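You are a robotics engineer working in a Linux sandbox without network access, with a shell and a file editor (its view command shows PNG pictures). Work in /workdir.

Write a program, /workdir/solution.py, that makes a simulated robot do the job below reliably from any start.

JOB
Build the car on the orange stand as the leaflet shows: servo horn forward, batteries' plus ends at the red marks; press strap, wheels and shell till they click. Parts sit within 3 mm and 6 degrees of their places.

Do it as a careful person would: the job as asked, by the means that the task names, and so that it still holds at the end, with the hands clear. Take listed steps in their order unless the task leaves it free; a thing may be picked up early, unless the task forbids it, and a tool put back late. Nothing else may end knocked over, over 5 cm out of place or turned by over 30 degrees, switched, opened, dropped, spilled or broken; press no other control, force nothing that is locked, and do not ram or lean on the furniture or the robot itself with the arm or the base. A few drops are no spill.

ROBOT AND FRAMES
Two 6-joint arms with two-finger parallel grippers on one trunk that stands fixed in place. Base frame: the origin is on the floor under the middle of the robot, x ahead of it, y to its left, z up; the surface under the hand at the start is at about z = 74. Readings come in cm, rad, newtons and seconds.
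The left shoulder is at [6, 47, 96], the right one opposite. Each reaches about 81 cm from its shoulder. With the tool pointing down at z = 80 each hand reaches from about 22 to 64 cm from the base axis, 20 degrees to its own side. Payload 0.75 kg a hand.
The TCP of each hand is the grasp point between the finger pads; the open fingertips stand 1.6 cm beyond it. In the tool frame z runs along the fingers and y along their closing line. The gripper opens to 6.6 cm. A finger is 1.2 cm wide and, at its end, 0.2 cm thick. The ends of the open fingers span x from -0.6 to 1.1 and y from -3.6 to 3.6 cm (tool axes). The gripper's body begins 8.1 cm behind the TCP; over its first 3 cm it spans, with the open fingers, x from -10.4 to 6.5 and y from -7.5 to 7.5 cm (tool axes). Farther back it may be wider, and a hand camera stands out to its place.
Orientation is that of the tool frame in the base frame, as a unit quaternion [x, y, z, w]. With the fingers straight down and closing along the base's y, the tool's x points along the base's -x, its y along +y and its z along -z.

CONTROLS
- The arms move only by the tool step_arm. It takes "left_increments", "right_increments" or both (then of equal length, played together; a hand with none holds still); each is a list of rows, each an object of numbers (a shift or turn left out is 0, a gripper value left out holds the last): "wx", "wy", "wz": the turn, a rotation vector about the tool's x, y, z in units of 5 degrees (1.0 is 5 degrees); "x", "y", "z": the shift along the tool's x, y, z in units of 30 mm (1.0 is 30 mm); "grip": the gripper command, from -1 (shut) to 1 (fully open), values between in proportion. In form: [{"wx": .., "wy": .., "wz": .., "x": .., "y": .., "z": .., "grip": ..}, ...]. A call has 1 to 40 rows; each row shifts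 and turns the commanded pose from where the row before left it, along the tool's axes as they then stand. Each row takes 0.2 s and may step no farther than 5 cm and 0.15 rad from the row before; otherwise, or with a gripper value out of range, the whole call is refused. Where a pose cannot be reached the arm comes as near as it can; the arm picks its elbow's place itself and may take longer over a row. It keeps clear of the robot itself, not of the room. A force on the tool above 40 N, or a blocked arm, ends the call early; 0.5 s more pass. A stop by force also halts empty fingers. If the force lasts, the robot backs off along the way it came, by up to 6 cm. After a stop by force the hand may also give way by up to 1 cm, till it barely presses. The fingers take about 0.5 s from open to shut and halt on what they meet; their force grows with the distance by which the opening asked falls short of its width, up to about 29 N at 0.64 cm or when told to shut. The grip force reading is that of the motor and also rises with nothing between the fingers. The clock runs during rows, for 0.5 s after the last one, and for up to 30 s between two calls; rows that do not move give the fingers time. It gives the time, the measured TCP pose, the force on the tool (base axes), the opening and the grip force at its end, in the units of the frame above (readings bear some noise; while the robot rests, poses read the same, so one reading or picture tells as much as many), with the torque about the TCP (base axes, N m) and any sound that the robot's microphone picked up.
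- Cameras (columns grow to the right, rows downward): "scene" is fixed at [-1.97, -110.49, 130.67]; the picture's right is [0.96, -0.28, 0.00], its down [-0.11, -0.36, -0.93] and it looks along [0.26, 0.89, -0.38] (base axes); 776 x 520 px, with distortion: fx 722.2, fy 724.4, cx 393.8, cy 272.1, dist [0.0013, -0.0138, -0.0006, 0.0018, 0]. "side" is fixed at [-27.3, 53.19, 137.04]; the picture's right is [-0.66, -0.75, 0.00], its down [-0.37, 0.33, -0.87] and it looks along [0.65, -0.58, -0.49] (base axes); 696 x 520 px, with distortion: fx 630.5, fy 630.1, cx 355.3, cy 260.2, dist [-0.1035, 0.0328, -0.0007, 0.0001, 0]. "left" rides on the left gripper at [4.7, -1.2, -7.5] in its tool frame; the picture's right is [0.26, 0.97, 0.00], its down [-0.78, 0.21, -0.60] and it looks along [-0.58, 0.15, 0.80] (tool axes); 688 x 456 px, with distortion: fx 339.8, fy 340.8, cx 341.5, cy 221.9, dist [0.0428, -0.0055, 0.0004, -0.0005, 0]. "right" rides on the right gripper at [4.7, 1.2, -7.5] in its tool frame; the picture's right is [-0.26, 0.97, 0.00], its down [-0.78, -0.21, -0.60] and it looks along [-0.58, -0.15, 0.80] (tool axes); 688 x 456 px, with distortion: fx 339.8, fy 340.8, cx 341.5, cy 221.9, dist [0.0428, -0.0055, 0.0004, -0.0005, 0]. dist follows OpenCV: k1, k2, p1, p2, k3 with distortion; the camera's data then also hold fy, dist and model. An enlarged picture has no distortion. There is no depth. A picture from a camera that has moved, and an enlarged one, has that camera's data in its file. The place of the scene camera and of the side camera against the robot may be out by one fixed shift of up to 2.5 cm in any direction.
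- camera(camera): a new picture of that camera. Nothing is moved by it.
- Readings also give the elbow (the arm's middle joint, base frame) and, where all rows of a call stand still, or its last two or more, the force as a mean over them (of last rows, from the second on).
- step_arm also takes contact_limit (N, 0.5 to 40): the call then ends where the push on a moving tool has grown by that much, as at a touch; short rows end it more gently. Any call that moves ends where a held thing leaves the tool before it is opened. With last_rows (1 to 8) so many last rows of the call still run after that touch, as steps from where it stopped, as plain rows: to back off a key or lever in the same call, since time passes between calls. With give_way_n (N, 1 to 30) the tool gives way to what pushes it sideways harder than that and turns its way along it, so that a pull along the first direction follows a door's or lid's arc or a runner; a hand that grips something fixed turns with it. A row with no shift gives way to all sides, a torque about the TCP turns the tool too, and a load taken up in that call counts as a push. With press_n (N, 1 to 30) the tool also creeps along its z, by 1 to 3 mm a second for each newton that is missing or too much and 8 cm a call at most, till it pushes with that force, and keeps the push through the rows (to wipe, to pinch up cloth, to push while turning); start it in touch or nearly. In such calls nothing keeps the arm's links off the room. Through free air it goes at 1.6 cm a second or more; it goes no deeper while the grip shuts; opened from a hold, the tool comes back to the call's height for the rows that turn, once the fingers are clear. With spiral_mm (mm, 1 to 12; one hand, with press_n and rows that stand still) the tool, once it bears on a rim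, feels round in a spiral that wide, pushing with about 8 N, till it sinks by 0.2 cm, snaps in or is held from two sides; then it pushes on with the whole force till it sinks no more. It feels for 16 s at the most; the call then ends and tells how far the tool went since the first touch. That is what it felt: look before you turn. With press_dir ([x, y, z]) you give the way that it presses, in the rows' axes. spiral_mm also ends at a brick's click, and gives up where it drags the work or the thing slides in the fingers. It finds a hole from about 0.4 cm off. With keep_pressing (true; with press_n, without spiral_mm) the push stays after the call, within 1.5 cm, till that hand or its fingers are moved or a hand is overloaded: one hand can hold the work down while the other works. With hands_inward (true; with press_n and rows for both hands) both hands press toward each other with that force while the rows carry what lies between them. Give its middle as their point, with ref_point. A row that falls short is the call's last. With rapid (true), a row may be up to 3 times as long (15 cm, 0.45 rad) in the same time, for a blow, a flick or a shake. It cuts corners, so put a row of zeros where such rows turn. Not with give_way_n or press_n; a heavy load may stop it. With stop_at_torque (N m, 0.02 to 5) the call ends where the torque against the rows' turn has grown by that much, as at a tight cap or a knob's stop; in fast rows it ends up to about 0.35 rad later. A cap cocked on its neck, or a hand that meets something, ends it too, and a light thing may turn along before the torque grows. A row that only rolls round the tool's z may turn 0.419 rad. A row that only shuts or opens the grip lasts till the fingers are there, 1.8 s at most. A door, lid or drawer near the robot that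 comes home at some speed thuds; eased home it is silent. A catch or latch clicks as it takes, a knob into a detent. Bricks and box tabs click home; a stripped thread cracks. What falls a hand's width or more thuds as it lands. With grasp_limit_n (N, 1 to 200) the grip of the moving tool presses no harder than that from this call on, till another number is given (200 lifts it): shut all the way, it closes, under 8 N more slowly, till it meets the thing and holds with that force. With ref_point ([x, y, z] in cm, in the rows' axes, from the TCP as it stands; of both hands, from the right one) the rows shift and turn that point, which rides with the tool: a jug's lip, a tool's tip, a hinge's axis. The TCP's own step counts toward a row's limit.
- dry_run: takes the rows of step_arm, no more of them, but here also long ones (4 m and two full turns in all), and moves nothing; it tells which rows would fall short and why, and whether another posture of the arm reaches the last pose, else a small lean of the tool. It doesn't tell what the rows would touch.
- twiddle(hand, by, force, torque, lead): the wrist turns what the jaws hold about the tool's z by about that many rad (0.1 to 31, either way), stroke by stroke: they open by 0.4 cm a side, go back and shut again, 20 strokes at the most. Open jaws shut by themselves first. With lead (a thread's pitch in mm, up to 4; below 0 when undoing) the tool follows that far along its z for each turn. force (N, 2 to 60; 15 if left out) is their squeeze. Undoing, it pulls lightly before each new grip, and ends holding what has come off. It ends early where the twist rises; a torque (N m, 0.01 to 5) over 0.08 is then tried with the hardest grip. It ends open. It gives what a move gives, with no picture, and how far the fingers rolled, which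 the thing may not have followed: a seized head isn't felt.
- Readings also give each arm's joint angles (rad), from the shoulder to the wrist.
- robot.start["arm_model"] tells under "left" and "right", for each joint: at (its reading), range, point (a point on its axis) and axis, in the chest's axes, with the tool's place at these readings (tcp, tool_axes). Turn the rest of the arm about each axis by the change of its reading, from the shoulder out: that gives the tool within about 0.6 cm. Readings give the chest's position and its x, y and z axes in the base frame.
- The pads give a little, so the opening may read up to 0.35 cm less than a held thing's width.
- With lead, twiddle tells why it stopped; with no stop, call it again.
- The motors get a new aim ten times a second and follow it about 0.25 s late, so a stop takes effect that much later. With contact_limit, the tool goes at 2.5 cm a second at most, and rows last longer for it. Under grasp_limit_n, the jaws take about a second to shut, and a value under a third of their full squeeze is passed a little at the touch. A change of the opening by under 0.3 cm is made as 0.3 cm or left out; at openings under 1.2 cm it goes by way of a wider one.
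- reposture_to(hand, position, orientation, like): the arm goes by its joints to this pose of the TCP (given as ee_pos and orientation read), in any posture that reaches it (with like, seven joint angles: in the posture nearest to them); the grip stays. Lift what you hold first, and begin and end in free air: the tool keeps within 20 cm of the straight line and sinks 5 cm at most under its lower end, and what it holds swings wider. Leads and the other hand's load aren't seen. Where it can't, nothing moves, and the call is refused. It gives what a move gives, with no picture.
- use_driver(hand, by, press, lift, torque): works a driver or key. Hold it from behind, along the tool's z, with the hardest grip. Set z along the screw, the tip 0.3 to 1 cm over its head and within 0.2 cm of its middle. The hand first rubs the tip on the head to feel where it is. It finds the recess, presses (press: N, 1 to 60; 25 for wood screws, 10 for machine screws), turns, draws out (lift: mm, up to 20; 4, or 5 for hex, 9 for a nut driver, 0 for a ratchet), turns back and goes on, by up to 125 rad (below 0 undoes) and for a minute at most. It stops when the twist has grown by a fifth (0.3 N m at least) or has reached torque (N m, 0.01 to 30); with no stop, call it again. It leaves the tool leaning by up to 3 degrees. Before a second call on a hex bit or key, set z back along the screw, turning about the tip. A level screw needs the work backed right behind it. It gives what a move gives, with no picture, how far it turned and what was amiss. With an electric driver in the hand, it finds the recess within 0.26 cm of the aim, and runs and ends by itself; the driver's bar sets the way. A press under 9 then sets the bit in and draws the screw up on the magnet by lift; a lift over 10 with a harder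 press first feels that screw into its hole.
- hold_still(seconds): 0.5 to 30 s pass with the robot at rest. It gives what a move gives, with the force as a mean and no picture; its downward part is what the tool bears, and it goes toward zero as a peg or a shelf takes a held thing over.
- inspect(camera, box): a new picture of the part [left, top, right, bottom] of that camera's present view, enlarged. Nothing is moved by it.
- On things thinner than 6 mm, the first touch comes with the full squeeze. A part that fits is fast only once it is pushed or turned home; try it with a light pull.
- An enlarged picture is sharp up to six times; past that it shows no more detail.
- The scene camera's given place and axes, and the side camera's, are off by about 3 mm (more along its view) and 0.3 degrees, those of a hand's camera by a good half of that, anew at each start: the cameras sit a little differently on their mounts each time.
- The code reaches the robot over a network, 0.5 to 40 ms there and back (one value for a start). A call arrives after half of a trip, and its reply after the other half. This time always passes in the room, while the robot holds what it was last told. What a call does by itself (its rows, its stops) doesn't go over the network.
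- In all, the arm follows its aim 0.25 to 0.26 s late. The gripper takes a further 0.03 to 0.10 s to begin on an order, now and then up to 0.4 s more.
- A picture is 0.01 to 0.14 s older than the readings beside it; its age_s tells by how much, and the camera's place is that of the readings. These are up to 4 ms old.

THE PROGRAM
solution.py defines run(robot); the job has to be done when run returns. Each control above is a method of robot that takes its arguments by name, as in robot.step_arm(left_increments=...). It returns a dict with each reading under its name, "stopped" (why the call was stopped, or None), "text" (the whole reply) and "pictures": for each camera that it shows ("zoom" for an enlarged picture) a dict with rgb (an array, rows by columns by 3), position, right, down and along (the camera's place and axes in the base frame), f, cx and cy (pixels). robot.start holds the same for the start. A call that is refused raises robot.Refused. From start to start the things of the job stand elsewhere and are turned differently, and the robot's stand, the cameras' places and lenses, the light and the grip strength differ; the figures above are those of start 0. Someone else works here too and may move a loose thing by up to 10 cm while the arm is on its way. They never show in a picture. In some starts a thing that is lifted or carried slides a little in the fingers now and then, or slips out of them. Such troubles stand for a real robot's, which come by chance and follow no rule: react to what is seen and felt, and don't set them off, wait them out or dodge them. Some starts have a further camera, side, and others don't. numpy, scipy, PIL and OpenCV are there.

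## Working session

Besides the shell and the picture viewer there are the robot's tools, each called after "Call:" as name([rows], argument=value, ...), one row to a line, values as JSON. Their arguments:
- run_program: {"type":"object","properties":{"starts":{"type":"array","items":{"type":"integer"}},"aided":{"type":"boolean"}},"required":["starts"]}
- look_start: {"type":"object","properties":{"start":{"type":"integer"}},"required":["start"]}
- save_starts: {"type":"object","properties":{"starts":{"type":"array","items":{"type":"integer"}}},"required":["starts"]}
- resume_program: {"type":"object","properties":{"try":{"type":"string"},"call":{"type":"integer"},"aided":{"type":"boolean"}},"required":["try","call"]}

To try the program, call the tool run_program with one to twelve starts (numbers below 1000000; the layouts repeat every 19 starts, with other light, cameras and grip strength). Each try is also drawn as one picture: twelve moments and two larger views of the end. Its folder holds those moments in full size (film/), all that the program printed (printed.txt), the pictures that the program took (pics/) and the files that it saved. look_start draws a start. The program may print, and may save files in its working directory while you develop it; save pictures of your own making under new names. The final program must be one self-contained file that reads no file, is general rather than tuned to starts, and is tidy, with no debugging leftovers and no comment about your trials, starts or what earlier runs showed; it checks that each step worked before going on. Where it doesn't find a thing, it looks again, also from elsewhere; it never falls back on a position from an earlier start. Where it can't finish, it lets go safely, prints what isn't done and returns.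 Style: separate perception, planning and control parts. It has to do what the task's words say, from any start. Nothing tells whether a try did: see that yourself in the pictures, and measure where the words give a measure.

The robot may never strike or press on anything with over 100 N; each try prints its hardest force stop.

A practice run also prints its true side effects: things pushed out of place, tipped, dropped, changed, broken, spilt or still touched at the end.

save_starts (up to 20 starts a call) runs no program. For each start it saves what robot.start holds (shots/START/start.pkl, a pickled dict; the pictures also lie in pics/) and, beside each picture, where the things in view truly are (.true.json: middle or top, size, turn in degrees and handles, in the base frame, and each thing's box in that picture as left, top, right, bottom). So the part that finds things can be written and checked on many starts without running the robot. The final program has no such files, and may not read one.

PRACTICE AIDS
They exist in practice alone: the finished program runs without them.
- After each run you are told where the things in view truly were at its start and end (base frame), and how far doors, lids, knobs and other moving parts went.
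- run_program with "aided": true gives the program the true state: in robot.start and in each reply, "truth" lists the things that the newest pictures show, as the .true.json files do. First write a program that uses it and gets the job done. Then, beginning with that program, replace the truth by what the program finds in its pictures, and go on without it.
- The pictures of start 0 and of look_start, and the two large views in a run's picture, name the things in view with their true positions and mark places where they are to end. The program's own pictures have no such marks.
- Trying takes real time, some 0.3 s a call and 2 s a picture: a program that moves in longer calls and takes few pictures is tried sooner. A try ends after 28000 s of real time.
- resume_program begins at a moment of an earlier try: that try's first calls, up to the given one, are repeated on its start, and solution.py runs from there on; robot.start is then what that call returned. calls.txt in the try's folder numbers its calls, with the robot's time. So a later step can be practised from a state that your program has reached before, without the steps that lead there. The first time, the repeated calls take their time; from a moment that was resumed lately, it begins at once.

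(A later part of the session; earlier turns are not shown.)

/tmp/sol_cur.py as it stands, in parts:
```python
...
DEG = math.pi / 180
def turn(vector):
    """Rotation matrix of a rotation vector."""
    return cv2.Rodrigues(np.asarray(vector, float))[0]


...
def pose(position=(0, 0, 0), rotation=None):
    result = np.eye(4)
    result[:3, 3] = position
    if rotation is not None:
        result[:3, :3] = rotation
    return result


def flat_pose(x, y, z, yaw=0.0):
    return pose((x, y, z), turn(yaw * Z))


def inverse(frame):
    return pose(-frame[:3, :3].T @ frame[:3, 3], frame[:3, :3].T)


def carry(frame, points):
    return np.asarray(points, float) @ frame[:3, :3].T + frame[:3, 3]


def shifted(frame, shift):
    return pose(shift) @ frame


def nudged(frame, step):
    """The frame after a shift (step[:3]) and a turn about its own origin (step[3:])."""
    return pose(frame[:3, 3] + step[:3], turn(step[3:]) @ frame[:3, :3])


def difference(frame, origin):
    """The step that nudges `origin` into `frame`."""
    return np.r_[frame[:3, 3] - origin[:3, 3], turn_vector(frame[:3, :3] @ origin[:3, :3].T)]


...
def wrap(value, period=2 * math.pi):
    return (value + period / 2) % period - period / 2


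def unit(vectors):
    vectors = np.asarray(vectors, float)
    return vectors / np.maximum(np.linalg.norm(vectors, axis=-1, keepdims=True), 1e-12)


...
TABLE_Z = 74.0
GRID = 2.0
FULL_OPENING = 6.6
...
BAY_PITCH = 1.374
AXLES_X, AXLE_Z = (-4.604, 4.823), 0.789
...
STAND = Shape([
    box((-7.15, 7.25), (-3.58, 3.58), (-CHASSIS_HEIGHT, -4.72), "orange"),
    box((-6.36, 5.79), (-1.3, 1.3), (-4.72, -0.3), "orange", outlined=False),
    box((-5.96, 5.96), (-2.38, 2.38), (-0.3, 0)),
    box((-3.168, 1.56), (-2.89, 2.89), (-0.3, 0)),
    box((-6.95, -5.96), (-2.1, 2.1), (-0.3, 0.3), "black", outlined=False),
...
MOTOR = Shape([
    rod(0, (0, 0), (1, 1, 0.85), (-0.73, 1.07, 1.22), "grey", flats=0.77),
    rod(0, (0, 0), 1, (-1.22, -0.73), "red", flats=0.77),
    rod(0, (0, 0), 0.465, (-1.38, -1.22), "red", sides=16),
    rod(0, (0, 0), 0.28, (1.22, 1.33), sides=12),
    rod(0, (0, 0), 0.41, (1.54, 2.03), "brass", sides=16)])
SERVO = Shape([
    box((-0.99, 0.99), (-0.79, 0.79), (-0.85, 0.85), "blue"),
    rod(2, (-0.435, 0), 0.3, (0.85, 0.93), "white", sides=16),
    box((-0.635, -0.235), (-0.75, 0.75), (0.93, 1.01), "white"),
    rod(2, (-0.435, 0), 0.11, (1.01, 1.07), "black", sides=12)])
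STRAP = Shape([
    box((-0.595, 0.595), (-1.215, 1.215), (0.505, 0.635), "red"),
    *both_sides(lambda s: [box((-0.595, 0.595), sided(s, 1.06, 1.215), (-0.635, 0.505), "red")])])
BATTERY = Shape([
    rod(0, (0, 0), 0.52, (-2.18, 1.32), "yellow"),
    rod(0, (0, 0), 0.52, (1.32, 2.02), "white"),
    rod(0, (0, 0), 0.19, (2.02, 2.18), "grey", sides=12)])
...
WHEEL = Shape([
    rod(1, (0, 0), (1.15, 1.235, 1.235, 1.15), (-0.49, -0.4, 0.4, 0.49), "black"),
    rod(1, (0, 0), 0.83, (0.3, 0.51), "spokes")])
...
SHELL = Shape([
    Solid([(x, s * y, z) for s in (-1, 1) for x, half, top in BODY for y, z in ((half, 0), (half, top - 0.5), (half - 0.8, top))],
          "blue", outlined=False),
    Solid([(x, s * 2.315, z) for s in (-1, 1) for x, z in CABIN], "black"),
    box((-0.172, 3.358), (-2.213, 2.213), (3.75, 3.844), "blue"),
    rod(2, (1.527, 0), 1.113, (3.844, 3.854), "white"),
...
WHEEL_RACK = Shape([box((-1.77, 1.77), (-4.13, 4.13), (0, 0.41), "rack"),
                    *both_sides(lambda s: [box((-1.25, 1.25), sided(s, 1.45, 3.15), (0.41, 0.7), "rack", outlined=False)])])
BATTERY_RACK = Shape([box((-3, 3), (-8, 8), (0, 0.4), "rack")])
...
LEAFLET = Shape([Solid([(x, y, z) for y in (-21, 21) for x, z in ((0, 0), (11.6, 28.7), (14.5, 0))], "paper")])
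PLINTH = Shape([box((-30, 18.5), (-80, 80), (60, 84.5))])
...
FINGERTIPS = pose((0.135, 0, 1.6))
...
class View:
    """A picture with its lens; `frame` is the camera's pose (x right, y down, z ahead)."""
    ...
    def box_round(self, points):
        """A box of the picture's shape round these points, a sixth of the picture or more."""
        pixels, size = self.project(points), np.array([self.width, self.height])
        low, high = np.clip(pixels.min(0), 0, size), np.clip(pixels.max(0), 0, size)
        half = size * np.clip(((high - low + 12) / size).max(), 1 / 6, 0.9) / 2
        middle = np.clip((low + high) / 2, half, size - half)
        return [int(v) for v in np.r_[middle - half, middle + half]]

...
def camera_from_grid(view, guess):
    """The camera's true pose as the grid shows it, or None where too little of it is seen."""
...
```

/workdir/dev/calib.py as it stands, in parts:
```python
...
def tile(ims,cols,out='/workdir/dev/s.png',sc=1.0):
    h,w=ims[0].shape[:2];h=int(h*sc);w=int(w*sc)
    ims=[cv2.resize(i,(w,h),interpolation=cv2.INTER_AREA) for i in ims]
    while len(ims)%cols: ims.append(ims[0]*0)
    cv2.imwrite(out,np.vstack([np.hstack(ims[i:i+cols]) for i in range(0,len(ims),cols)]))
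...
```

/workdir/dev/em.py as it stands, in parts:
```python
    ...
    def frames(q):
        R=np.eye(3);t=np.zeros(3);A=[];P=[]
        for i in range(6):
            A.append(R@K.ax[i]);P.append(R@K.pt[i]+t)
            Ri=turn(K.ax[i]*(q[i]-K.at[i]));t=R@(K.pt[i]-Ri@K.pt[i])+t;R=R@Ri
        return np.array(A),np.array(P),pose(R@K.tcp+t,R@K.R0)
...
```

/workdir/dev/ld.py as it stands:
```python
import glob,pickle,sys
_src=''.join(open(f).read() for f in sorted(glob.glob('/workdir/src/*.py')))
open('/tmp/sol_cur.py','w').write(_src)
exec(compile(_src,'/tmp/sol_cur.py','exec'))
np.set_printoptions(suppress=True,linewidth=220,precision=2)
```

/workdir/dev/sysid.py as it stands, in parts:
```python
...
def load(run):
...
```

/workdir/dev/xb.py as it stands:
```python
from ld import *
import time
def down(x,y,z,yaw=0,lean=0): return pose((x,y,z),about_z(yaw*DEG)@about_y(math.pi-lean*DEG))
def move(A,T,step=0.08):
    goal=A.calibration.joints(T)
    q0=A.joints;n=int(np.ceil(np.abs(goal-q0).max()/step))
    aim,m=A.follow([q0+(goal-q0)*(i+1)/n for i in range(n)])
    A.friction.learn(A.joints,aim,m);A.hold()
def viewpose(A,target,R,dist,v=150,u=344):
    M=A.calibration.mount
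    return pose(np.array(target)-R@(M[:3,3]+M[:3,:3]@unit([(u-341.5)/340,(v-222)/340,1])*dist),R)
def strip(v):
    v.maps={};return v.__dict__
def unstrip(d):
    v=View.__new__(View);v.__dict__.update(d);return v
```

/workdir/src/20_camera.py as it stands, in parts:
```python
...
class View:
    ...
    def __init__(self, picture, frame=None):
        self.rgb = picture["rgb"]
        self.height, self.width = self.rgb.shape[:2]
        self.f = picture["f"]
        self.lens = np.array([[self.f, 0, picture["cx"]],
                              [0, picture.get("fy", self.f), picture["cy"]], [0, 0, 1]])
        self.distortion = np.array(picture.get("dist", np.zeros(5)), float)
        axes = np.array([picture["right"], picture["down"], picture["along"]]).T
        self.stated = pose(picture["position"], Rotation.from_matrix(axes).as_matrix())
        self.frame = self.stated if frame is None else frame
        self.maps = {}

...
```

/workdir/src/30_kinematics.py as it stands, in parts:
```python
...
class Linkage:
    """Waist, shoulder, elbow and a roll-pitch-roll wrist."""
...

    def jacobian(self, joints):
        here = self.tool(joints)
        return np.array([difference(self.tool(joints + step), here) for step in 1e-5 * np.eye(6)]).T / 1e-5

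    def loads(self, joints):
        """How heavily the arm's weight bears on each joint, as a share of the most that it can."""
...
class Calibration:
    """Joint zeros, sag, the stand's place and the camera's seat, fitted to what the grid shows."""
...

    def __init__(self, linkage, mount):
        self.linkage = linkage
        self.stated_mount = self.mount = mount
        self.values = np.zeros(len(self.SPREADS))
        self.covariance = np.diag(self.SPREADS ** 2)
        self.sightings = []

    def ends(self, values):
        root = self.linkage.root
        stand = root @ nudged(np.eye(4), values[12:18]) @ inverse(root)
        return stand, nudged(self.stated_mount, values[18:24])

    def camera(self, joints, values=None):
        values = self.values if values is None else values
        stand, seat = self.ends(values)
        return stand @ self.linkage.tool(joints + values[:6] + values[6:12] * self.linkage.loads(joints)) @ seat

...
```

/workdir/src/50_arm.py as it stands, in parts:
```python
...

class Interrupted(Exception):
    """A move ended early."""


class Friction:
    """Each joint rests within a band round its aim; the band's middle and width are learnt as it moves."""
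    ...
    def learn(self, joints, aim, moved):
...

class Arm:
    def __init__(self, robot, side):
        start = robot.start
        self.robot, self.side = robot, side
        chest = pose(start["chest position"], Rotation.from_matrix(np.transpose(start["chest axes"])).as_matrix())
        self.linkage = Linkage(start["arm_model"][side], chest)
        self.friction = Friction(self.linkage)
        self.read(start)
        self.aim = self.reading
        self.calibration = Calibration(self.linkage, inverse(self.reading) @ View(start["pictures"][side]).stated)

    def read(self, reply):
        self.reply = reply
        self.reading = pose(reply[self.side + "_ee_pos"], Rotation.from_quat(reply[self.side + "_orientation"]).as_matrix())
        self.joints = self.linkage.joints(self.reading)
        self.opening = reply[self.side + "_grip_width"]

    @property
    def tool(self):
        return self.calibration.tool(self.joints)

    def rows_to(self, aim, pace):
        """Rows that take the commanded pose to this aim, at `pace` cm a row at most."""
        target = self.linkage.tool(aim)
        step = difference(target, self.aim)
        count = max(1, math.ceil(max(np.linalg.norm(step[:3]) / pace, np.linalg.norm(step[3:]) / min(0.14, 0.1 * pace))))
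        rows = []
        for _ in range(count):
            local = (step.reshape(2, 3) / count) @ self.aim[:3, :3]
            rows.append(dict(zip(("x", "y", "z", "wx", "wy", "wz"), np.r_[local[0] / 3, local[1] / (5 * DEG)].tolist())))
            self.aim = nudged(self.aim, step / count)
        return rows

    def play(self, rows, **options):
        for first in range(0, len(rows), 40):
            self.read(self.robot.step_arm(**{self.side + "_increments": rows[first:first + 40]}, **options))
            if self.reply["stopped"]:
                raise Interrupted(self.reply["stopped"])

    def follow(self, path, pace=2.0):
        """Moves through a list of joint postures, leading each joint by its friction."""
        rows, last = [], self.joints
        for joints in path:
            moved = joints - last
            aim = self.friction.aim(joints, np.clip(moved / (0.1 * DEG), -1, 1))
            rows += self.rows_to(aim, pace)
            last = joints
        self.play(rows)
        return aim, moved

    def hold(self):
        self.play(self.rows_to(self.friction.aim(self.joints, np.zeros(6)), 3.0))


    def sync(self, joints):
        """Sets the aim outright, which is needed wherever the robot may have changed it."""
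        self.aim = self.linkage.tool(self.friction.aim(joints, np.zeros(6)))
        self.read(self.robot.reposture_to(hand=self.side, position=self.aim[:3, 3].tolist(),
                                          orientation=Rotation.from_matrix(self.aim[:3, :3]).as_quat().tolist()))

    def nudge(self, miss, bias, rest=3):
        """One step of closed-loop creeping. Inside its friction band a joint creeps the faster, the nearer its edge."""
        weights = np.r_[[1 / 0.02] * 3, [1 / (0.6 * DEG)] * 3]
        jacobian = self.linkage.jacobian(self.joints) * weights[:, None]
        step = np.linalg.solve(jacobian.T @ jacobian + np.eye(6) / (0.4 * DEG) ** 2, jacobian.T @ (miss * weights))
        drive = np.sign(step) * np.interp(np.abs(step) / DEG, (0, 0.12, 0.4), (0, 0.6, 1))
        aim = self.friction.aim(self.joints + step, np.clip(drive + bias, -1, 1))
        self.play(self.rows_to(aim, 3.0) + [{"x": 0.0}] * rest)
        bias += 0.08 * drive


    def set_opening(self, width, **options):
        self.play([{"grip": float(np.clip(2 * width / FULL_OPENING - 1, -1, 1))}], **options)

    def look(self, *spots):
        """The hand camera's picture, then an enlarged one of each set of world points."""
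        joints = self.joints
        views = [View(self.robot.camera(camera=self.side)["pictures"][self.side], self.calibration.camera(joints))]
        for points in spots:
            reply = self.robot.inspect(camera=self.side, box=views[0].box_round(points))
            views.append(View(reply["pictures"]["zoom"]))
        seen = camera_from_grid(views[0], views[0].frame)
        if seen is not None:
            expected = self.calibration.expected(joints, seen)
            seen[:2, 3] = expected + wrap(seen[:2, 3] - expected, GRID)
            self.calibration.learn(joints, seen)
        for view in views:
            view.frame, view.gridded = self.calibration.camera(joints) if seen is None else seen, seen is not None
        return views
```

```bash
cd /workdir; cat > src/17_kinds.py <<'E'
# ======================================================================================
# The kinds of part, how they may be held, and where they go
# ======================================================================================

def cycle(axis, count):
    return [pose(rotation=turn(2 * math.pi * k / count * axis)) for k in range(count)]


class Grip:
    """The tool's pose in the part's frame, the width between the fingers, and how poor a hold it is."""

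    def __init__(self, frame, width, cost):
        self.frame, self.width, self.cost = frame, width, cost


def grips(centre, closing, width, depths, lean_limit=180, slides=(0,), cost=0.0):
    """Holds with this closing line, leant about it in steps; earlier depths and slides are the better ones."""
    down = -Z if abs(closing[2]) < 0.5 else -Y
    result = []
    for lean in np.arange(-lean_limit, min(lean_limit, 175) + 1, 7.5):
        along = turn(lean * DEG * closing) @ down
        for (d, depth), (s, slide), across in itertools.product(enumerate(depths), enumerate(slides), (closing, -closing)):
            frame = pose(centre + depth * along + slide * np.cross(closing, down), np.c_[np.cross(across, along), across, along])
            result.append(Grip(frame, width, cost + 0.6 * d + 0.2 * s))
    return result


class Kind:
    """`twins` are the turns that leave the part the same, `rests` the ways it can lie with the height of its
    origin, `lead` how far from its seat it is still clear of the chassis, and `drop` how far short it is let go."""

    def __init__(self, name, shape, holds, twins, rests, lead, drop=0.0, clicks=False):
        self.name, self.shape, self.grips, self.twins = name, shape, holds, np.array(twins)
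        self.rests = [pose(height * Z, turn(tilt * DEG * axis)) for axis, tilt, height in rests]
        self.lead, self.drop, self.clicks = lead, drop, clicks


MOTORS = Kind("motor", MOTOR, grips(0.06 * X, Y, 2.0, (0.24, 0.1), 45) + grips(0.1 * X, Z, 1.54, (0.2,), 30, cost=2), cycle(X, 2),
              [(X, 0, 0.77), (X, 90, 1.0), (X, 45, 1.0), (X, -45, 1.0)], lead=0.9)
STRAPS = Kind("strap", STRAP, grips(0 * X, Y, 2.43, (0.3, 0.1)) + grips(0.45 * Z, X, 1.19, (0.0,), cost=2), cycle(Z, 2),
              [(X, 0, 0.635), (Y, 90, 0.595), (X, 180, 0.635), (X, 90, 1.215)], lead=1.4, clicks=True)
SERVOS = Kind("servo", SERVO, grips(0 * X, Y, 1.58, (0.1, -0.15)) + grips(0 * X, X, 1.98, (-0.15, -0.35), cost=0.5), cycle(Z, 1),
              [(X, 0, 0.85), (X, 90, 0.79), (X, -90, 0.79), (Y, 90, 0.99), (Y, -90, 0.99), (X, 180, 1.0)], lead=0.9)
BATTERIES = Kind("battery", BATTERY, grips(0 * X, Y, 1.04, (0.22, 0.1), 30), cycle(X, 48),
                 [(X, 0, 0.52)], lead=1.1, drop=0.25)
WHEELS = Kind("wheel", WHEEL, grips(0 * X, X, 2.47, (0.22, 0.1), 60, slides=(-0.1, -0.25)), cycle(Y, 48),
              [(X, 0, 1.235), (X, 90, 0.49), (X, -90, 0.51)], lead=1.0, clicks=True)
SHELLS = Kind("shell", SHELL, grips(np.array([1.0, 0, 3.2]), Y, 4.63, (0.35, 0.2), 30), cycle(Z, 1),
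              [(X, 0, 0.0)], lead=1.3, clicks=True)


class Step:
    """A part's seat on the chassis, and the side that it comes in from."""

    def __init__(self, title, kind, position, yaw=0, entry=Z):
        self.title, self.kind, self.entry = title, kind, entry
        self.seat = flat_pose(*position, yaw * DEG)


STEPS = [
    Step("motor", MOTORS, (3.04, 0, 0.77)),
    Step("motor strap", STRAPS, (3.11, 0, 1.047)),
    Step("steering servo", SERVOS, (-4.665, 0, 0.85)),
    *[Step(f"battery in bay {int(k + 2.5)}", BATTERIES, (-0.96, k * BAY_PITCH, 0.52), yaw)
      for k, yaw in ((-1.5, 180), (0.5, 180), (-0.5, 0), (1.5, 0))],
    *[Step(f"{end} {name} wheel", WHEELS, (x, side * 3.0, AXLE_Z), 90 - 90 * side, side * Y)
      for name, side in (("left", -1), ("right", 1)) for end, x in zip(("front", "rear"), AXLES_X)],
    Step("body shell", SHELLS, (0.11, 0, 0.225))]


E
cat > src/35_plan.py <<'E'
# ======================================================================================
# Planning: room for the hand, grips and routes
# ======================================================================================

def ring(xs, ys, z, across, along):
    """Points round a rectangle."""
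    grid = np.stack(np.meshgrid(np.linspace(*xs, across), np.linspace(*ys, along), [z], indexing="ij"), -1)[:, :, 0]
    return np.vstack([grid[0], grid[-1], grid[1:-1, 0], grid[1:-1, -1]])


FINGER_POINTS = np.vstack(
    [ring((-0.495 - 0.36 * up, 0.495 + 0.195 * up), (0.1 * up, 0.15 + 0.45 * up), -up, 5, 2)
     for up in (0, 0.2, 0.45, 0.75, 1.1, 1.6, 2.3, 3.1)]
    + [ring((-2.9, 2.7), (0.4, 2.5), -up, 3, 2) for up in (4.5, 6.5, 8.5)])
BODY_POINTS = np.vstack(
    [ring((-3.5, 3.5), (-7.5, 7.5), -up, 4, 8) for up in (9.7, 13, 17)]
    + [ring((2.8, 7.2), (-3.4, 3.4), -up, 3, 4) for up in (7.8, 10, 12.5)]
    + [ring((-10.8, -4), (-3, 3), -up, 4, 4) for up in (10.5, 14, 18)]
    + [ring((-4.5, 4.5), (-4.5, 4.5), -up, 4, 4) for up in (21, 25)])


def hand_points(opening):
    finger = FINGER_POINTS + opening / 2 * Y
    return np.vstack([finger, finger * (1, -1, 1), BODY_POINTS])


def room(points, margins, obstacles):
    """By how much the points keep their margins from the table and the obstacles."""
    margins = np.broadcast_to(margins, points.shape[:-1]).ravel()
    points = points.reshape(-1, 3)
    least = (points[:, 2] - TABLE_Z - margins).min()
    for shape, frame in obstacles:
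        local = carry(inverse(frame), points)
        near = ((local > shape.low - 2.5) & (local < shape.high + 2.5)).all(1)
        if near.any():
            least = min(least, (shape.depth(local[near]) - margins[near]).min())
    return least


def hand_room(tool, opening, obstacles):
    points = hand_points(opening)
    return room(carry(tool, points), 0.02 + 0.01 * np.minimum(-points[:, 2], 10) ** 2, obstacles)


def strain(arm, tool):
    """How awkward a pose is for the arm; infinite beyond its safe reach."""
    joints = arm.calibration.joints(tool) if tool[2, 2] < -0.55 else None
    if joints is None:
        return np.inf
    low, high = arm.linkage.limits.T
    bend = joints[2] - arm.linkage.crook
    if (joints < low + 0.08).any() or (joints > high - 0.08).any() or bend < 0.3 or joints[4] < 0.25:
        return np.inf
    lean = math.acos(min(1.0, -tool[2, 2]))
    return (lean / (15 * DEG)) ** 2 + 12 * max(0.0, 0.75 - bend) ** 2 / 0.45 + 0.1 * abs(joints[5])


class Placing:
    """The ways for an arm to hold a part at one pose; `entry` is the way that the part leaves it."""

    def __init__(self, arm, kind, frame, obstacles, spare, entry=Z, lead=2.0):
        self.arm, self.kind, self.obstacles, self.spare = arm, kind, obstacles, spare
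        self.frames = frame @ kind.twins
        self.exit = lead * np.asarray(entry)
        self.known = {}

    def best(self, grip):
        """The cost and the part's pose, of all its twins, that suit this grip best."""
        if grip not in self.known:
            self.known[grip] = np.inf, None
            tools = self.frames @ grip.frame
            upright = [k for k in np.argsort(tools[:, 2, 2])[:12] if tools[k, 2, 2] < -0.55]
            costs = [max(strain(self.arm, tools[k]), strain(self.arm, shifted(tools[k], self.exit))) for k in upright]
            for cost, k in sorted(zip(costs, upright)):
                if cost < np.inf and self.fits(tools[k], grip.width):
                    self.known[grip] = cost, self.frames[k]
                    break
        return self.known[grip]

    def fits(self, tool, width):
        return all(hand_room(frame, opening, self.obstacles) > 0 for frame, opening in
                   ((tool, width), (tool, width + self.spare), (shifted(tool, self.exit / 2), width)))


def best_grip(kind, first, second):
    """The grip that serves both placings at the least cost, with that cost; the grip is None if none does."""
    best = np.inf, None
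    for grip in sorted(kind.grips, key=lambda g: g.cost):
        if grip.cost < best[0] and grip.cost + second.best(grip)[0] < best[0]:
            cost = grip.cost + second.best(grip)[0] + 0.5 * first.best(grip)[0]
            if cost < best[0]:
                best = cost, grip
    return best


def between(start, end, step=0.07):
    count = max(1, math.ceil(np.abs(end - start).max() / step))
    return [start + (end - start) * (k + 1) / count for k in range(count)]


def straight(arm, start, end, spacing=1.0):
    """Postures along the straight line between two tool poses; None where it leaves the arm's reach."""
    step = difference(end, start)
    count = max(1, math.ceil(np.linalg.norm(step[:3]) / spacing))
    path = [arm.calibration.joints(nudged(start, step * (k + 1) / count)) for k in range(count)]
    return None if any(joints is None for joints in path) else path


def raised(arm, tool, height, retreat):
    """The posture for a tool pose lifted to a height and drawn towards the shoulder, farther if its reach needs it."""
    inward = unit((arm.linkage.root[:3, 3] - tool[:3, 3]) * (1, 1, 0))
    for extra in np.arange(0, 12, 0.5):
        joints = arm.calibration.joints(shifted(tool, max(0, height - tool[2, 3]) * Z + (retreat + extra) * inward))
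        if joints is not None and joints[2] - arm.linkage.crook > 0.25:
            return joints
    return None


def route(arm, start, goal, points, obstacles):
    """Postures from one tool pose to another that keep the points clear. It climbs no more than it has to."""
    ends = [arm.calibration.joints(start), arm.calibration.joints(goal)]
    margins = np.clip(0.7 - 0.08 * points[:, 2], 0.7, 1.5)
    best = -np.inf, None
    for height, retreat in ((0, 0), (80, 0), (83, 0), (85, 0), (87, 0), (85, 4), (90, 0), (90, 6), (94, 10), (100, 14)):
        stops = [ends[0], raised(arm, start, height, retreat), raised(arm, goal, height, retreat), ends[1]]
        if any(joints is None for joints in stops):
            continue
        path = [joints for a, b in zip(stops, stops[1:]) if np.abs(a - b).max() > 1e-3 for joints in between(a, b)]
        tools = [arm.calibration.tool(joints) for joints in path]
        care = [np.clip(min(np.abs(difference(tool, end)).max() for end in (start, goal)) / 3 - 0.1, -0.1, 1) for tool in tools]
        clear = room(np.array([carry(tool, points) for tool in tools]), np.outer(care, margins), obstacles) if path else 1
        if clear > 0:
            return path
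        best = max(best, (clear, path), key=lambda pair: pair[0])
    return best[1] if best[0] > -0.4 else None


E
python - <<'E'
import re
s=open('/workdir/src/50_arm.py').read()
i=s.index('class Arm:')
s=s[:i]+'''class Arm:
    def __init__(self, robot, side):
        start = robot.start
        self.robot, self.side = robot, side
        self.sign = 1 if side == "left" else -1
        chest = pose(start["chest position"], Rotation.from_matrix(np.transpose(start["chest axes"])).as_matrix())
        self.linkage = Linkage(start["arm_model"][side], chest)
        self.friction = Friction(self.linkage)
        self.sounds = []
        self.read(start)
        self.aim = self.reading
        seat = inverse(self.reading) @ View(start["pictures"][side]).stated
        self.calibration = Calibration(self.linkage, seat, inverse(FINGERTIPS) @ seat)

    def read(self, reply):
        self.reply = reply
        self.reading = pose(reply[self.side + "_ee_pos"], Rotation.from_quat(reply[self.side + "_orientation"]).as_matrix())
        self.joints = self.linkage.joints(self.reading)
        self.opening = reply[self.side + "_grip_width"]

    @property
    def tool(self):
        return self.calibration.tool(self.joints)

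    def rows_to(self, aim, pace=3.0):
        """Rows that take the commanded pose to this aim, at `pace` cm a row at most."""
        step = difference(self.linkage.tool(aim), self.aim)
        count = max(1, math.ceil(max(np.linalg.norm(step[:3]) / pace, np.linalg.norm(step[3:]) / min(0.14, 0.1 * pace))))
        rows = []
        for _ in range(count):
            local = (step.reshape(2, 3) / count) @ self.aim[:3, :3]
            rows.append(dict(zip(("x", "y", "z", "wx", "wy", "wz"), np.r_[local[0] / 3, local[1] / (5 * DEG)].tolist())))
            self.aim = nudged(self.aim, step / count)
        return rows

    def play(self, rows, **options):
        for first in range(0, len(rows), 40):
            self.read(self.robot.step_arm(**{self.side + "_increments": rows[first:first + 40]}, **options))
            if self.reply["stopped"]:
                self.aim = self.reading
                raise Interrupted(self.reply["stopped"])

    def follow(self, path, pace=2.5, opening=None):
        """Moves through a list of postures, leading each joint by its friction, and rests at the last."""
        rows, last = [], self.joints
        for joints in path:
            moved, last = joints - last, joints
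            aim = self.friction.aim(joints, np.clip(moved / (0.1 * DEG), -1, 1))
            rows += self.rows_to(aim, pace)
        if rows:
            if opening is not None:
                rows[0].update(grip_row(opening))
            self.play(rows + [STILL] * 3 + self.rows_to(self.friction.aim(last, np.zeros(6))))
            self.friction.learn(self.joints, aim, moved)

    def hold(self):
        self.play(self.rows_to(self.friction.aim(self.joints, np.zeros(6))))

    def sync(self):
        """Sets the aim outright, which is needed wherever the robot may have changed it."""
        self.aim = self.linkage.tool(self.friction.aim(self.joints, np.zeros(6)))
        self.read(self.robot.reposture_to(hand=self.side, position=self.aim[:3, 3].tolist(),
                                          orientation=Rotation.from_matrix(self.aim[:3, :3]).as_quat().tolist()))

    def nudge(self, miss, bias):
        """One step of closed-loop creeping. Inside its friction band a joint creeps the faster, the nearer its edge."""
        weights = np.r_[[1 / 0.02] * 3, [1 / (0.6 * DEG)] * 3]
        jacobian = self.calibration.motion(self.joints) * weights[:, None]
        step = np.linalg.solve(jacobian.T @ jacobian + np.eye(6) / (0.4 * DEG) ** 2, jacobian.T @ (miss * weights))
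        drive = np.sign(step) * np.interp(np.abs(step) / DEG, (0, 0.12, 0.4), (0, 0.6, 1))
        push = self.rows_to(self.friction.aim(self.joints + step, np.clip(drive + bias, -1, 1)))
        self.play(push + [STILL] * 3)
        bias += 0.08 * drive

    def creep(self, target, tolerance, tries=14):
        """Creeps until the tool is this near the target, along each of the world's axes."""
        bias = np.zeros(6)
        for _ in range(tries):
            miss = difference(target, self.tool)
            if (np.abs(miss[:3]) < tolerance).all() and np.abs(miss[3:]).max() < 1.0 * DEG:
                break
            self.nudge(miss, bias)
        self.hold()
        return difference(target, self.tool)

    def set_opening(self, width, **options):
        self.play([grip_row(width)], **options)

    def look(self, *spots):
        """The hand camera's picture, then an enlarged one of each set of world points."""
        joints = self.joints
        views = [View(self.robot.camera(camera=self.side)["pictures"][self.side], self.calibration.camera(joints))]
        seen = camera_from_grid(views[0], views[0].frame)
        if seen is not None:
            expected = self.calibration.expected(joints, seen)
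            seen[:2, 3] = expected + wrap(seen[:2, 3] - expected, GRID)
            self.calibration.learn(joints, seen)
            views[0].frame = seen
        return views + [self.zoom(views[0], points) for points in spots]

    def zoom(self, wide, points):
        return View(self.robot.inspect(camera=self.side, box=wide.box_round(points))["pictures"]["zoom"], wide.frame)


'''
s=s.replace('''class Interrupted(''','''STILL = {"x": 0.0}


def grip_row(width):
    return {"grip": float(np.clip(2 * width / FULL_OPENING - 1, -1, 1))}


class Interrupted(''')
open('/workdir/src/50_arm.py','w').write(s)
s=open('/workdir/src/30_kinematics.py').read()
s=s.replace('''    def __init__(self, linkage, mount):
        self.linkage = linkage
        self.stated_mount = self.mount = mount
''','''    def __init__(self, linkage, seat, mount):
        """`seat` is the camera's pose as stated from the read tool, `mount` its pose from the fingertips."""
        self.linkage, self.seat, self.mount = linkage, seat, mount
''').replace('nudged(self.stated_mount, values[18:24])','nudged(self.seat, values[18:24])')
s=s.replace('''    def jacobian(self, joints):
        here = self.tool(joints)
        return np.array([difference(self.tool(joints + step), here) for step in 1e-5 * np.eye(6)]).T / 1e-5

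''','')
s=s.replace('''    def jacobian(self, joints):
        here = self.camera(joints)''','''    def motion(self, joints):
        """How the tool moves with each joint."""
        here = self.tool(joints)
        return np.array([difference(self.tool(joints + step), here) for step in 1e-5 * np.eye(6)]).T / 1e-5

    def jacobian(self, joints):
        here = self.camera(joints)''')
open('/workdir/src/30_kinematics.py','w').write(s)
E
cat > dev/p1.py <<'E'
from ld import *
import json,time
class R: pass
def scene_from_truth(things,C):
    pass
for st in range(19):
    r=R();r.start=pickle.load(open(f'../shots/{st}/start.pkl','rb'))
    arms=[Arm(r,s) for s in('left','right')]
    T=json.load(open(f'../shots/{st}/pics/000_scene.true.json'))['things']
    for f in glob.glob(f'../shots/{st}/pics/*.true.json'):
        for t in json.load(open(f))['things']:
            if not any(np.allclose(t['centre'],u['centre']) for u in T):T.append(t)
    w=[t['centre'] for t in T if 'wheel' in t['name']];b=[t['centre'] for t in T if 'batt' in t['name']]
    C=np.array([w[0][0]+9.2,max(x[1] for x in b)+14.6,79.25]);F=pose(C)
    L=[t for t in T if 'leaf' in t['name']][0];ly=(L['yaw']+90)*DEG
    obst=[(STAND,F),(PLINTH,np.eye(4)),(LEAFLET,flat_pose(*L['centre'][:2],74,ly)@pose((-7.25,0,0))),(BATTERY_RACK,pose((C[0]+4.8,C[1]-20.9,74)))]+[(WHEEL_RACK,pose((C[0]-9.2,C[1]+s*17,74))) for s in(-1,1)]
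    P={}
    for t in T:
        n=t['name'];c=t['centre'];y=t['yaw']*DEG
        if 'motor'==n.split()[-1]:P.setdefault(MOTORS,[]).append(flat_pose(c[0],c[1],74.77,y+math.pi)@pose((-0.33,0,0)))
        if 'servo' in n:P.setdefault(SERVOS,[]).append(flat_pose(c[0],c[1],74.85,y-math.pi/2))
        if 'strap' in n:P.setdefault(STRAPS,[]).append(flat_pose(c[0],c[1],74.635,y+math.pi/2))
        if 'batt' in n:P.setdefault(BATTERIES,[]).append(flat_pose(*c,0))
        if 'wheel' in n:P.setdefault(WHEELS,[]).append(flat_pose(*c,y+math.pi))
        if 'shell' in n:P.setdefault(SHELLS,[]).append(flat_pose(c[0],c[1],74,y-math.pi/2))
    out=[];t0=time.time()
    for step in STEPS:
        k=step.kind;best=(np.inf,)
        for a in arms:
            dst=Placing(a,k,shifted(F@step.seat,k.drop*step.entry),obst,0.3,step.entry,k.lead)
            for i,fr in enumerate(P.get(k,[])):
                ob=obst+[(kk.shape,f) for kk in P for f in P[kk] if f is not fr]
                src=Placing(a,k,fr,ob,1.0)
                c,g=best_grip(k,src,dst)
                if c<best[0]:best=(c,a.side,i,g,src.best(g)[1]@g.frame,dst.best(g)[1]@g.frame)
        if best[0]<np.inf:
            out.append('%s %s %.1f %d/%d'%(k.name[:3],best[1][0],best[0],math.acos(min(1,-best[4][2,2]))/DEG+.5,math.acos(min(1,-best[5][2,2]))/DEG+.5));P[k].pop(best[2])
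        else: out.append(k.name[:3]+' NONE')
        obst=obst+[(k.shape,F@step.seat)]
    print(st,C[:2],' | '.join(out),round(time.time()-t0,1))
E
cd dev; python p1.py
```

```text
0 [38.7 -5. ] mot l 6.3 23/23 | str l 5.9 23/23 | ser l 1.2 8/8 | bat r 0.2 0/0 | bat r 0.2 0/0 | bat r 1.0 0/0 | bat r 1.0 0/0 | whe r 0.9 0/8 | whe r 0.1 0/0 | whe l 1.1 0/15 | whe l 1.5 8/17 | she l 4.7 23/23 6.9
1 [ 53.7 -15. ] mot NONE | str NONE | ser r 4.2 15/15 | bat r 0.2 0/0 | bat r 0.7 0/0 | bat r 1.0 0/0 | bat r 1.0 8/8 | whe r 1.0 0/8 | whe r 0.8 8/11 | whe r 1.6 11/17 | whe r 3.1 17/17 | she NONE 4.5
2 [48.7 -5. ] mot NONE | str NONE | ser l 5.4 23/23 | bat r 0.8 0/0 | bat r 1.6 11/11 | bat r 1.3 8/8 | bat r 3.4 8/8 | whe r 1.0 0/8 | whe r 1.3 8/11 | whe l 1.6 8/17 | whe l 5.8 15/27 | she NONE 5.1
3 [ 38.7 -10. ] mot r 2.6 15/15 | str NONE | ser r 0.2 0/0 | bat r 0.2 0/0 | bat r 0.2 0/0 | bat r 0.7 0/0 | bat r 0.8 8/0 | whe r 0.9 0/8 | whe r 0.1 0/0 | whe r 1.1 0/15 | whe r 0.8 11/8 | she NONE 5.8
4 [38.7 -5. ] mot l 6.2 23/23 | str r 0.6 8/8 | ser l 1.3 8/8 | bat r 0.2 0/0 | bat r 0.2 0/0 | bat r 0.7 0/0 | bat r 1.0 0/0 | whe r 0.9 0/8 | whe r 0.1 0/0 | whe l 1.1 0/15 | whe l 1.5 8/17 | she l 4.7 23/23 6.5
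5 [ 43.7 -15. ] mot r 5.9 23/23 | str NONE | ser r 0.5 8/8 | bat r 0.2 0/0 | bat r 0.2 0/0 | bat r 0.7 0/0 | bat r 1.0 0/0 | whe r 1.0 0/8 | whe r 0.2 0/0 | whe r 1.1 0/15 | whe r 0.5 8/0 | she NONE 4.8
6 [ 38.7 -15. ] mot r 0.1 0/0 | str NONE | ser r 0.1 0/0 | bat r 0.2 0/0 | bat r 0.2 0/0 | bat r 0.7 0/0 | bat r 0.7 0/0 | whe r 1.0 0/8 | whe r 0.1 0/0 | whe r 1.1 0/15 | whe r 0.1 0/0 | she NONE 5.0
7 [38.7  0. ] mot NONE | str l 1.0 8/8 | ser l 0.2 0/0 | bat r 0.2 0/0 | bat r 0.5 0/0 | bat r 0.9 0/0 | bat r 1.4 8/8 | whe r 0.9 0/8 | whe r 0.4 0/8 | whe l 1.1 0/15 | whe l 0.4 0/8 | she l 0.7 8/8 6.3
8 [ 43.7 -10. ] mot r 0.1 0/0 | str NONE | ser r 0.2 0/0 | bat r 0.2 0/0 | bat r 0.2 0/0 | bat r 0.7 0/0 | bat r 0.7 0/0 | whe r 1.0 0/8 | whe r 0.1 0/0 | whe r 1.5 8/17 | whe r 1.6 17/8 | she NONE 5.3
9 [38.7  0. ] mot l 1.0 8/8 | str l 9.6 38/38 | ser l 0.2 0/0 | bat r 0.2 0/0 | bat r 0.5 0/0 | bat r 0.9 0/0 | bat r 1.4 8/8 | whe r 0.9 0/8 | whe r 0.4 0/8 | whe l 1.1 0/15 | whe l 0.4 0/8 | she l 0.7 8/8 6.6
10 [ 43.7 -15. ] mot r 0.1 0/0 | str r 0.1 0/0 | ser r 1.1 8/8 | bat r 0.2 0/0 | bat r 0.2 0/0 | bat r 0.7 0/0 | bat r 1.0 0/0 | whe r 1.0 0/8 | whe r 0.2 0/0 | whe r 1.1 0/15 | whe r 0.5 8/0 | she NONE 4.9
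11 [ 38.7 -15. ] mot NONE | str r 0.1 0/0 | ser r 0.4 0/0 | bat r 0.2 0/0 | bat r 0.2 0/0 | bat r 0.7 0/0 | bat r 1.0 0/0 | whe r 1.0 0/8 | whe r 0.1 0/0 | whe r 1.1 0/15 | whe r 0.1 0/0 | she NONE 4.9
12 [ 48.7 -15. ] mot r 4.5 23/23 | str r 0.1 0/0 | ser r 0.1 0/0 | bat r 0.2 0/0 | bat r 0.2 0/0 | bat r 1.0 0/0 | bat r 1.1 8/0 | whe r 1.0 0/8 | whe r 0.2 0/0 | whe r 1.2 8/15 | whe r 1.1 11/11 | she NONE 4.8
13 [ 48.7 -10. ] mot NONE | str NONE | ser r 2.6 15/15 | bat r 0.2 0/0 | bat r 0.3 0/0 | bat r 1.0 0/0 | bat r 1.1 8/8 | whe r 1.0 0/8 | whe r 0.4 0/8 | whe r 2.0 17/17 | whe r 2.9 21/17 | she NONE 5.0
14 [48.7 -5. ] mot r 3.4 15/15 | str NONE | ser l 5.3 23/23 | bat r 1.0 8/0 | bat r 2.2 0/8 | bat r 1.4 8/8 | bat r 3.4 8/8 | whe r 1.0 0/8 | whe r 1.4 8/11 | whe l 1.6 8/17 | whe l 5.8 15/27 | she NONE 5.1
15 [ 38.7 -10. ] mot NONE | str r 0.5 8/8 | ser r 0.1 0/0 | bat r 0.2 0/0 | bat r 0.2 0/0 | bat r 0.7 0/0 | bat r 0.7 0/0 | whe r 0.9 0/8 | whe r 0.1 0/0 | whe r 1.1 0/15 | whe r 0.8 11/8 | she NONE 5.5
16 [ 38.7 -10. ] mot r 0.1 0/0 | str NONE | ser r 0.1 0/0 | bat r 0.2 0/0 | bat r 0.2 0/0 | bat r 0.7 0/0 | bat r 1.0 0/0 | whe r 0.9 0/8 | whe r 0.1 0/0 | whe r 1.1 0/15 | whe r 0.8 11/8 | she NONE 5.6
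17 [38.7  0. ] mot r 1.2 8/8 | str l 1.0 8/8 | ser l 0.1 0/0 | bat r 0.2 0/0 | bat r 0.6 8/0 | bat r 0.9 0/0 | bat r 1.4 8/8 | whe r 0.9 0/8 | whe r 0.4 0/8 | whe l 1.1 0/15 | whe l 0.4 0/8 | she l 0.6 8/8 6.3
18 [ 38.7 -10. ] mot NONE | str r 0.2 0/0 | ser r 0.6 8/8 | bat r 0.2 0/0 | bat r 0.2 0/0 | bat r 0.8 8/0 | bat r 1.0 0/0 | whe r 0.9 0/8 | whe r 0.1 0/0 | whe r 1.1 0/15 | whe r 0.8 11/8 | she NONE 5.6
```

```bash
cd /workdir/dev; cat > o4.py <<'E'
from calib import *
from xb import unstrip
ims=[]
for st in range(19):
    s=pickle.load(open(f'../shots/{st}/start.pkl','rb'))
    for c in ('left','right'):
        v=View(s['pictures'][c]);img=cv2.GaussianBlur(v.rgb.astype(np.float32),(0,0),1.0);r,g,b=cv2.split(img)
        m=(b>1.04*r)&(g>1.03*r)&(b<2.2*r)&(g>45)
        mat=np.median(img[m],0);print(st,c,mat,np.round(mat/mat[1],2),round(m.mean(),2),end=' | ')
        ims.append(v.rgb[:,:,::-1])
    print()
tile(ims[:36],6,sc=0.4)
E
python o4.py
```

```text
0 left [174.46 206.91 224.57] [0.84 1.   1.09] 0.39 | 0 right [155.35 182.36 195.99] [0.85 1.   1.07] 0.36 | 
1 left [154.77 177.61 180.1 ] [0.87 1.   1.01] 0.28 | 1 right [149.44 179.67 192.84] [0.83 1.   1.07] 0.33 | 
2 left [179.98 219.31 239.27] [0.82 1.   1.09] 0.32 | 2 right [150.23 181.4  200.65] [0.83 1.   1.11] 0.32 | 
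3 left [122.4  149.91 159.51] [0.82 1.   1.06] 0.39 | 3 right [147.08 180.22 195.37] [0.82 1.   1.08] 0.36 | 
4 left [133.83 162.65 188.15] [0.82 1.   1.16] 0.31 | 4 right [146.08 181.46 207.85] [0.81 1.   1.15] 0.49 | 
5 left [144.69 179.09 192.24] [0.81 1.   1.07] 0.28 | 5 right [138.78 163.39 172.28] [0.85 1.   1.05] 0.32 | 
6 left [178.77 203.02 218.42] [0.88 1.   1.08] 0.36 | 6 right [121.09 140.79 148.54] [0.86 1.   1.06] 0.29 | 
7 left [135.87 155.86 163.07] [0.87 1.   1.05] 0.3 | 7 right [143.69 173.2  186.09] [0.83 1.   1.07] 0.37 | 
8 left [174.95 205.55 219.29] [0.85 1.   1.07] 0.31 | 8 right [169.96 204.68 226.61] [0.83 1.   1.11] 0.35 | 
9 left [104.03 130.89 145.41] [0.79 1.   1.11] 0.32 | 9 right [148.57 183.2  205.96] [0.81 1.   1.12] 0.49 | 
10 left [130.92 153.73 161.57] [0.85 1.   1.05] 0.3 | 10 right [119.41 142.03 146.99] [0.84 1.   1.03] 0.31 | 
11 left [145.2  179.99 196.5 ] [0.81 1.   1.09] 0.17 | 11 right [126.81 158.43 171.13] [0.8  1.   1.08] 0.36 | 
12 left [133.11 156.72 159.34] [0.85 1.   1.02] 0.27 | 12 right [142.19 185.36 198.91] [0.77 1.   1.07] 0.37 | 
13 left [160.32 192.33 207.02] [0.83 1.   1.08] 0.34 | 13 right [163.13 190.45 203.17] [0.86 1.   1.07] 0.32 | 
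14 left [152.67 185.34 205.75] [0.82 1.   1.11] 0.24 | 14 right [150.8  180.25 199.29] [0.84 1.   1.11] 0.27 | 
15 left [150.3  181.05 199.01] [0.83 1.   1.1 ] 0.39 | 15 right [146.97 175.99 191.79] [0.84 1.   1.09] 0.38 | 
16 left [172.57 210.29 223.25] [0.82 1.   1.06] 0.39 | 16 right [126.98 154.26 163.21] [0.82 1.   1.06] 0.32 | 
17 left [138.   157.55 160.6 ] [0.88 1.   1.02] 0.29 | 17 right [123.91 154.67 167.42] [0.8  1.   1.08] 0.35 | 
18 left [121.39 154.44 168.96] [0.79 1.   1.09] 0.41 | 18 right [137.09 165.69 181.35] [0.83 1.   1.09] 0.35 | 
```

View /workdir/dev/s.png

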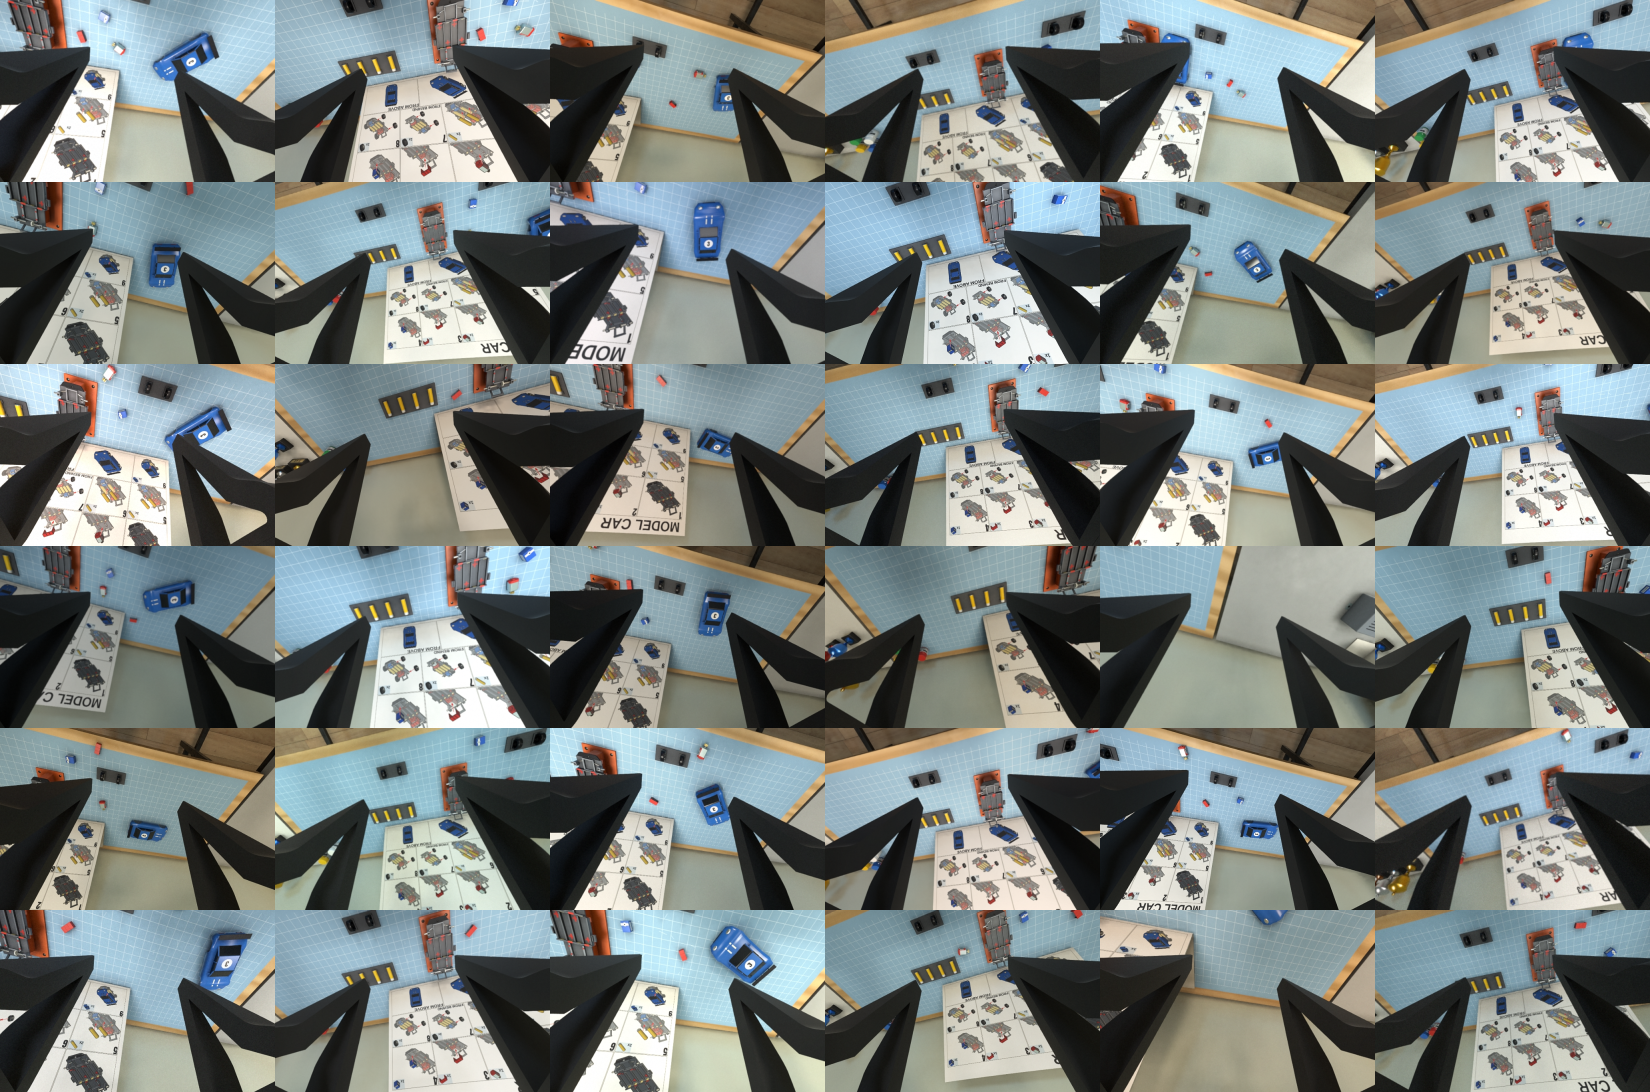

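```bash
cd /workdir; cat > src/27_find.py <<'E'
# ======================================================================================
# Perception: finding things by their colours
# ======================================================================================

MAT_COLOUR = np.array([150, 180, 195], np.float32)


def mat_colour(view):
    image = cv2.GaussianBlur(view.rgb, (0, 0), 1.0)[::3, ::3].astype(np.float32)
    red, green, blue = cv2.split(image)
    on_mat = (blue > 1.12 * red) & (green > 1.06 * red) & (blue < 1.7 * red) & (green > 60)
    return np.median(image[on_mat], axis=0) if on_mat.mean() > 0.02 else MAT_COLOUR


def band(values, *limits):
    """Rises from 0 to 1 between the first two limits, and falls again between any further two."""
    return np.interp(values, limits, (0, 1, 1, 0)[:len(limits)]).astype(np.float32)


def likeness(view):
    """For each paint, how much each pixel looks like it, with the mat as the standard of colour."""
    if "likeness" not in view.maps:
        image = cv2.GaussianBlur(view.rgb.astype(np.float32), (0, 0), 0.7) * (MAT_COLOUR / view.mat / MAT_COLOUR[2])
        hue, depth, light = cv2.split(cv2.cvtColor(image + 0.02, cv2.COLOR_RGB2HSV))
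        hue, pale = wrap(hue - 120, 360) + 120, 1 - band(depth, 0.13, 0.21)
        dim = 1 - band(depth, 0.3, 0.5)
        view.maps["likeness"] = {
            "red": band(hue, -30, -18, 11, 18) * band(depth, 0.3, 0.45) * band(light, 0.2, 0.3),
            "orange": band(hue, 3, 10, 26, 32) * band(depth, 0.45, 0.58) * band(light, 0.15, 0.25),
            "yellow": band(hue, 34, 41, 60, 70) * band(depth, 0.42, 0.55) * band(light, 0.35, 0.5),
            "brass": band(hue, 20, 30, 60, 75) * band(depth, 0.12, 0.25),
            "blue": band(hue, 195, 203, 235, 250) * band(depth, 0.36, 0.48) * band(light, 0.2, 0.3),
            "white": pale * band(light, 0.6, 0.9),
            "paper": (1 - band(depth, 0.2, 0.3)) * (1 - band(hue, 100, 180)) * band(light, 0.5, 0.7),
            "grey": np.maximum(pale, dim * (1 - band(light, 0.5, 0.7))) * band(light, 0.15, 0.3),
            "spokes": dim * (1 - band(light, 0.8, 1.1)),
            "rack": dim * band(light, 0.12, 0.2, 0.55, 0.7),
            "black": (1 - band(light, 0.22, 0.42)) * (1 - band(depth, 0.5, 0.7)),
            "mat": band(hue, 170, 188, 220, 240) * band(depth, 0.08, 0.15, 0.36, 0.46) * band(light, 0.4, 0.55)}
    return view.maps["likeness"]


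E
sed -i 's/        self.maps = {}/        self.mat = None\n        self.maps = {}/' src/20_camera.py
cat > dev/o5.py <<'E'
from calib import *
from xb import unstrip
COL=dict(red=(0,0,255),orange=(0,140,255),yellow=(0,255,255),blue=(255,0,0),white=(255,255,255),rack=(90,90,90),black=(0,0,0),mat=(200,255,200))
ims=[]
def lab(v):
    v.mat=mat_colour(v);L=likeness(v);A=np.array([L[k] for k in COL]+[0*L['red']+.4]);C=np.array(list(COL.values())+[(200,0,200)],np.uint8)
    return C[A.argmax(0)]
for st,c in [(0,'left'),(3,'left'),(6,'left'),(9,'left'),(12,'right'),(13,'left'),(17,'left'),(1,'left')]:
    s=pickle.load(open(f'../shots/{st}/start.pkl','rb'));v=View(s['pictures'][c])
    ims+=[v.rgb[:260,:,::-1],lab(v)[:260]]
tile(ims,4,sc=0.65)
E
cd dev; python o5.py
```

```text
(no output)
```

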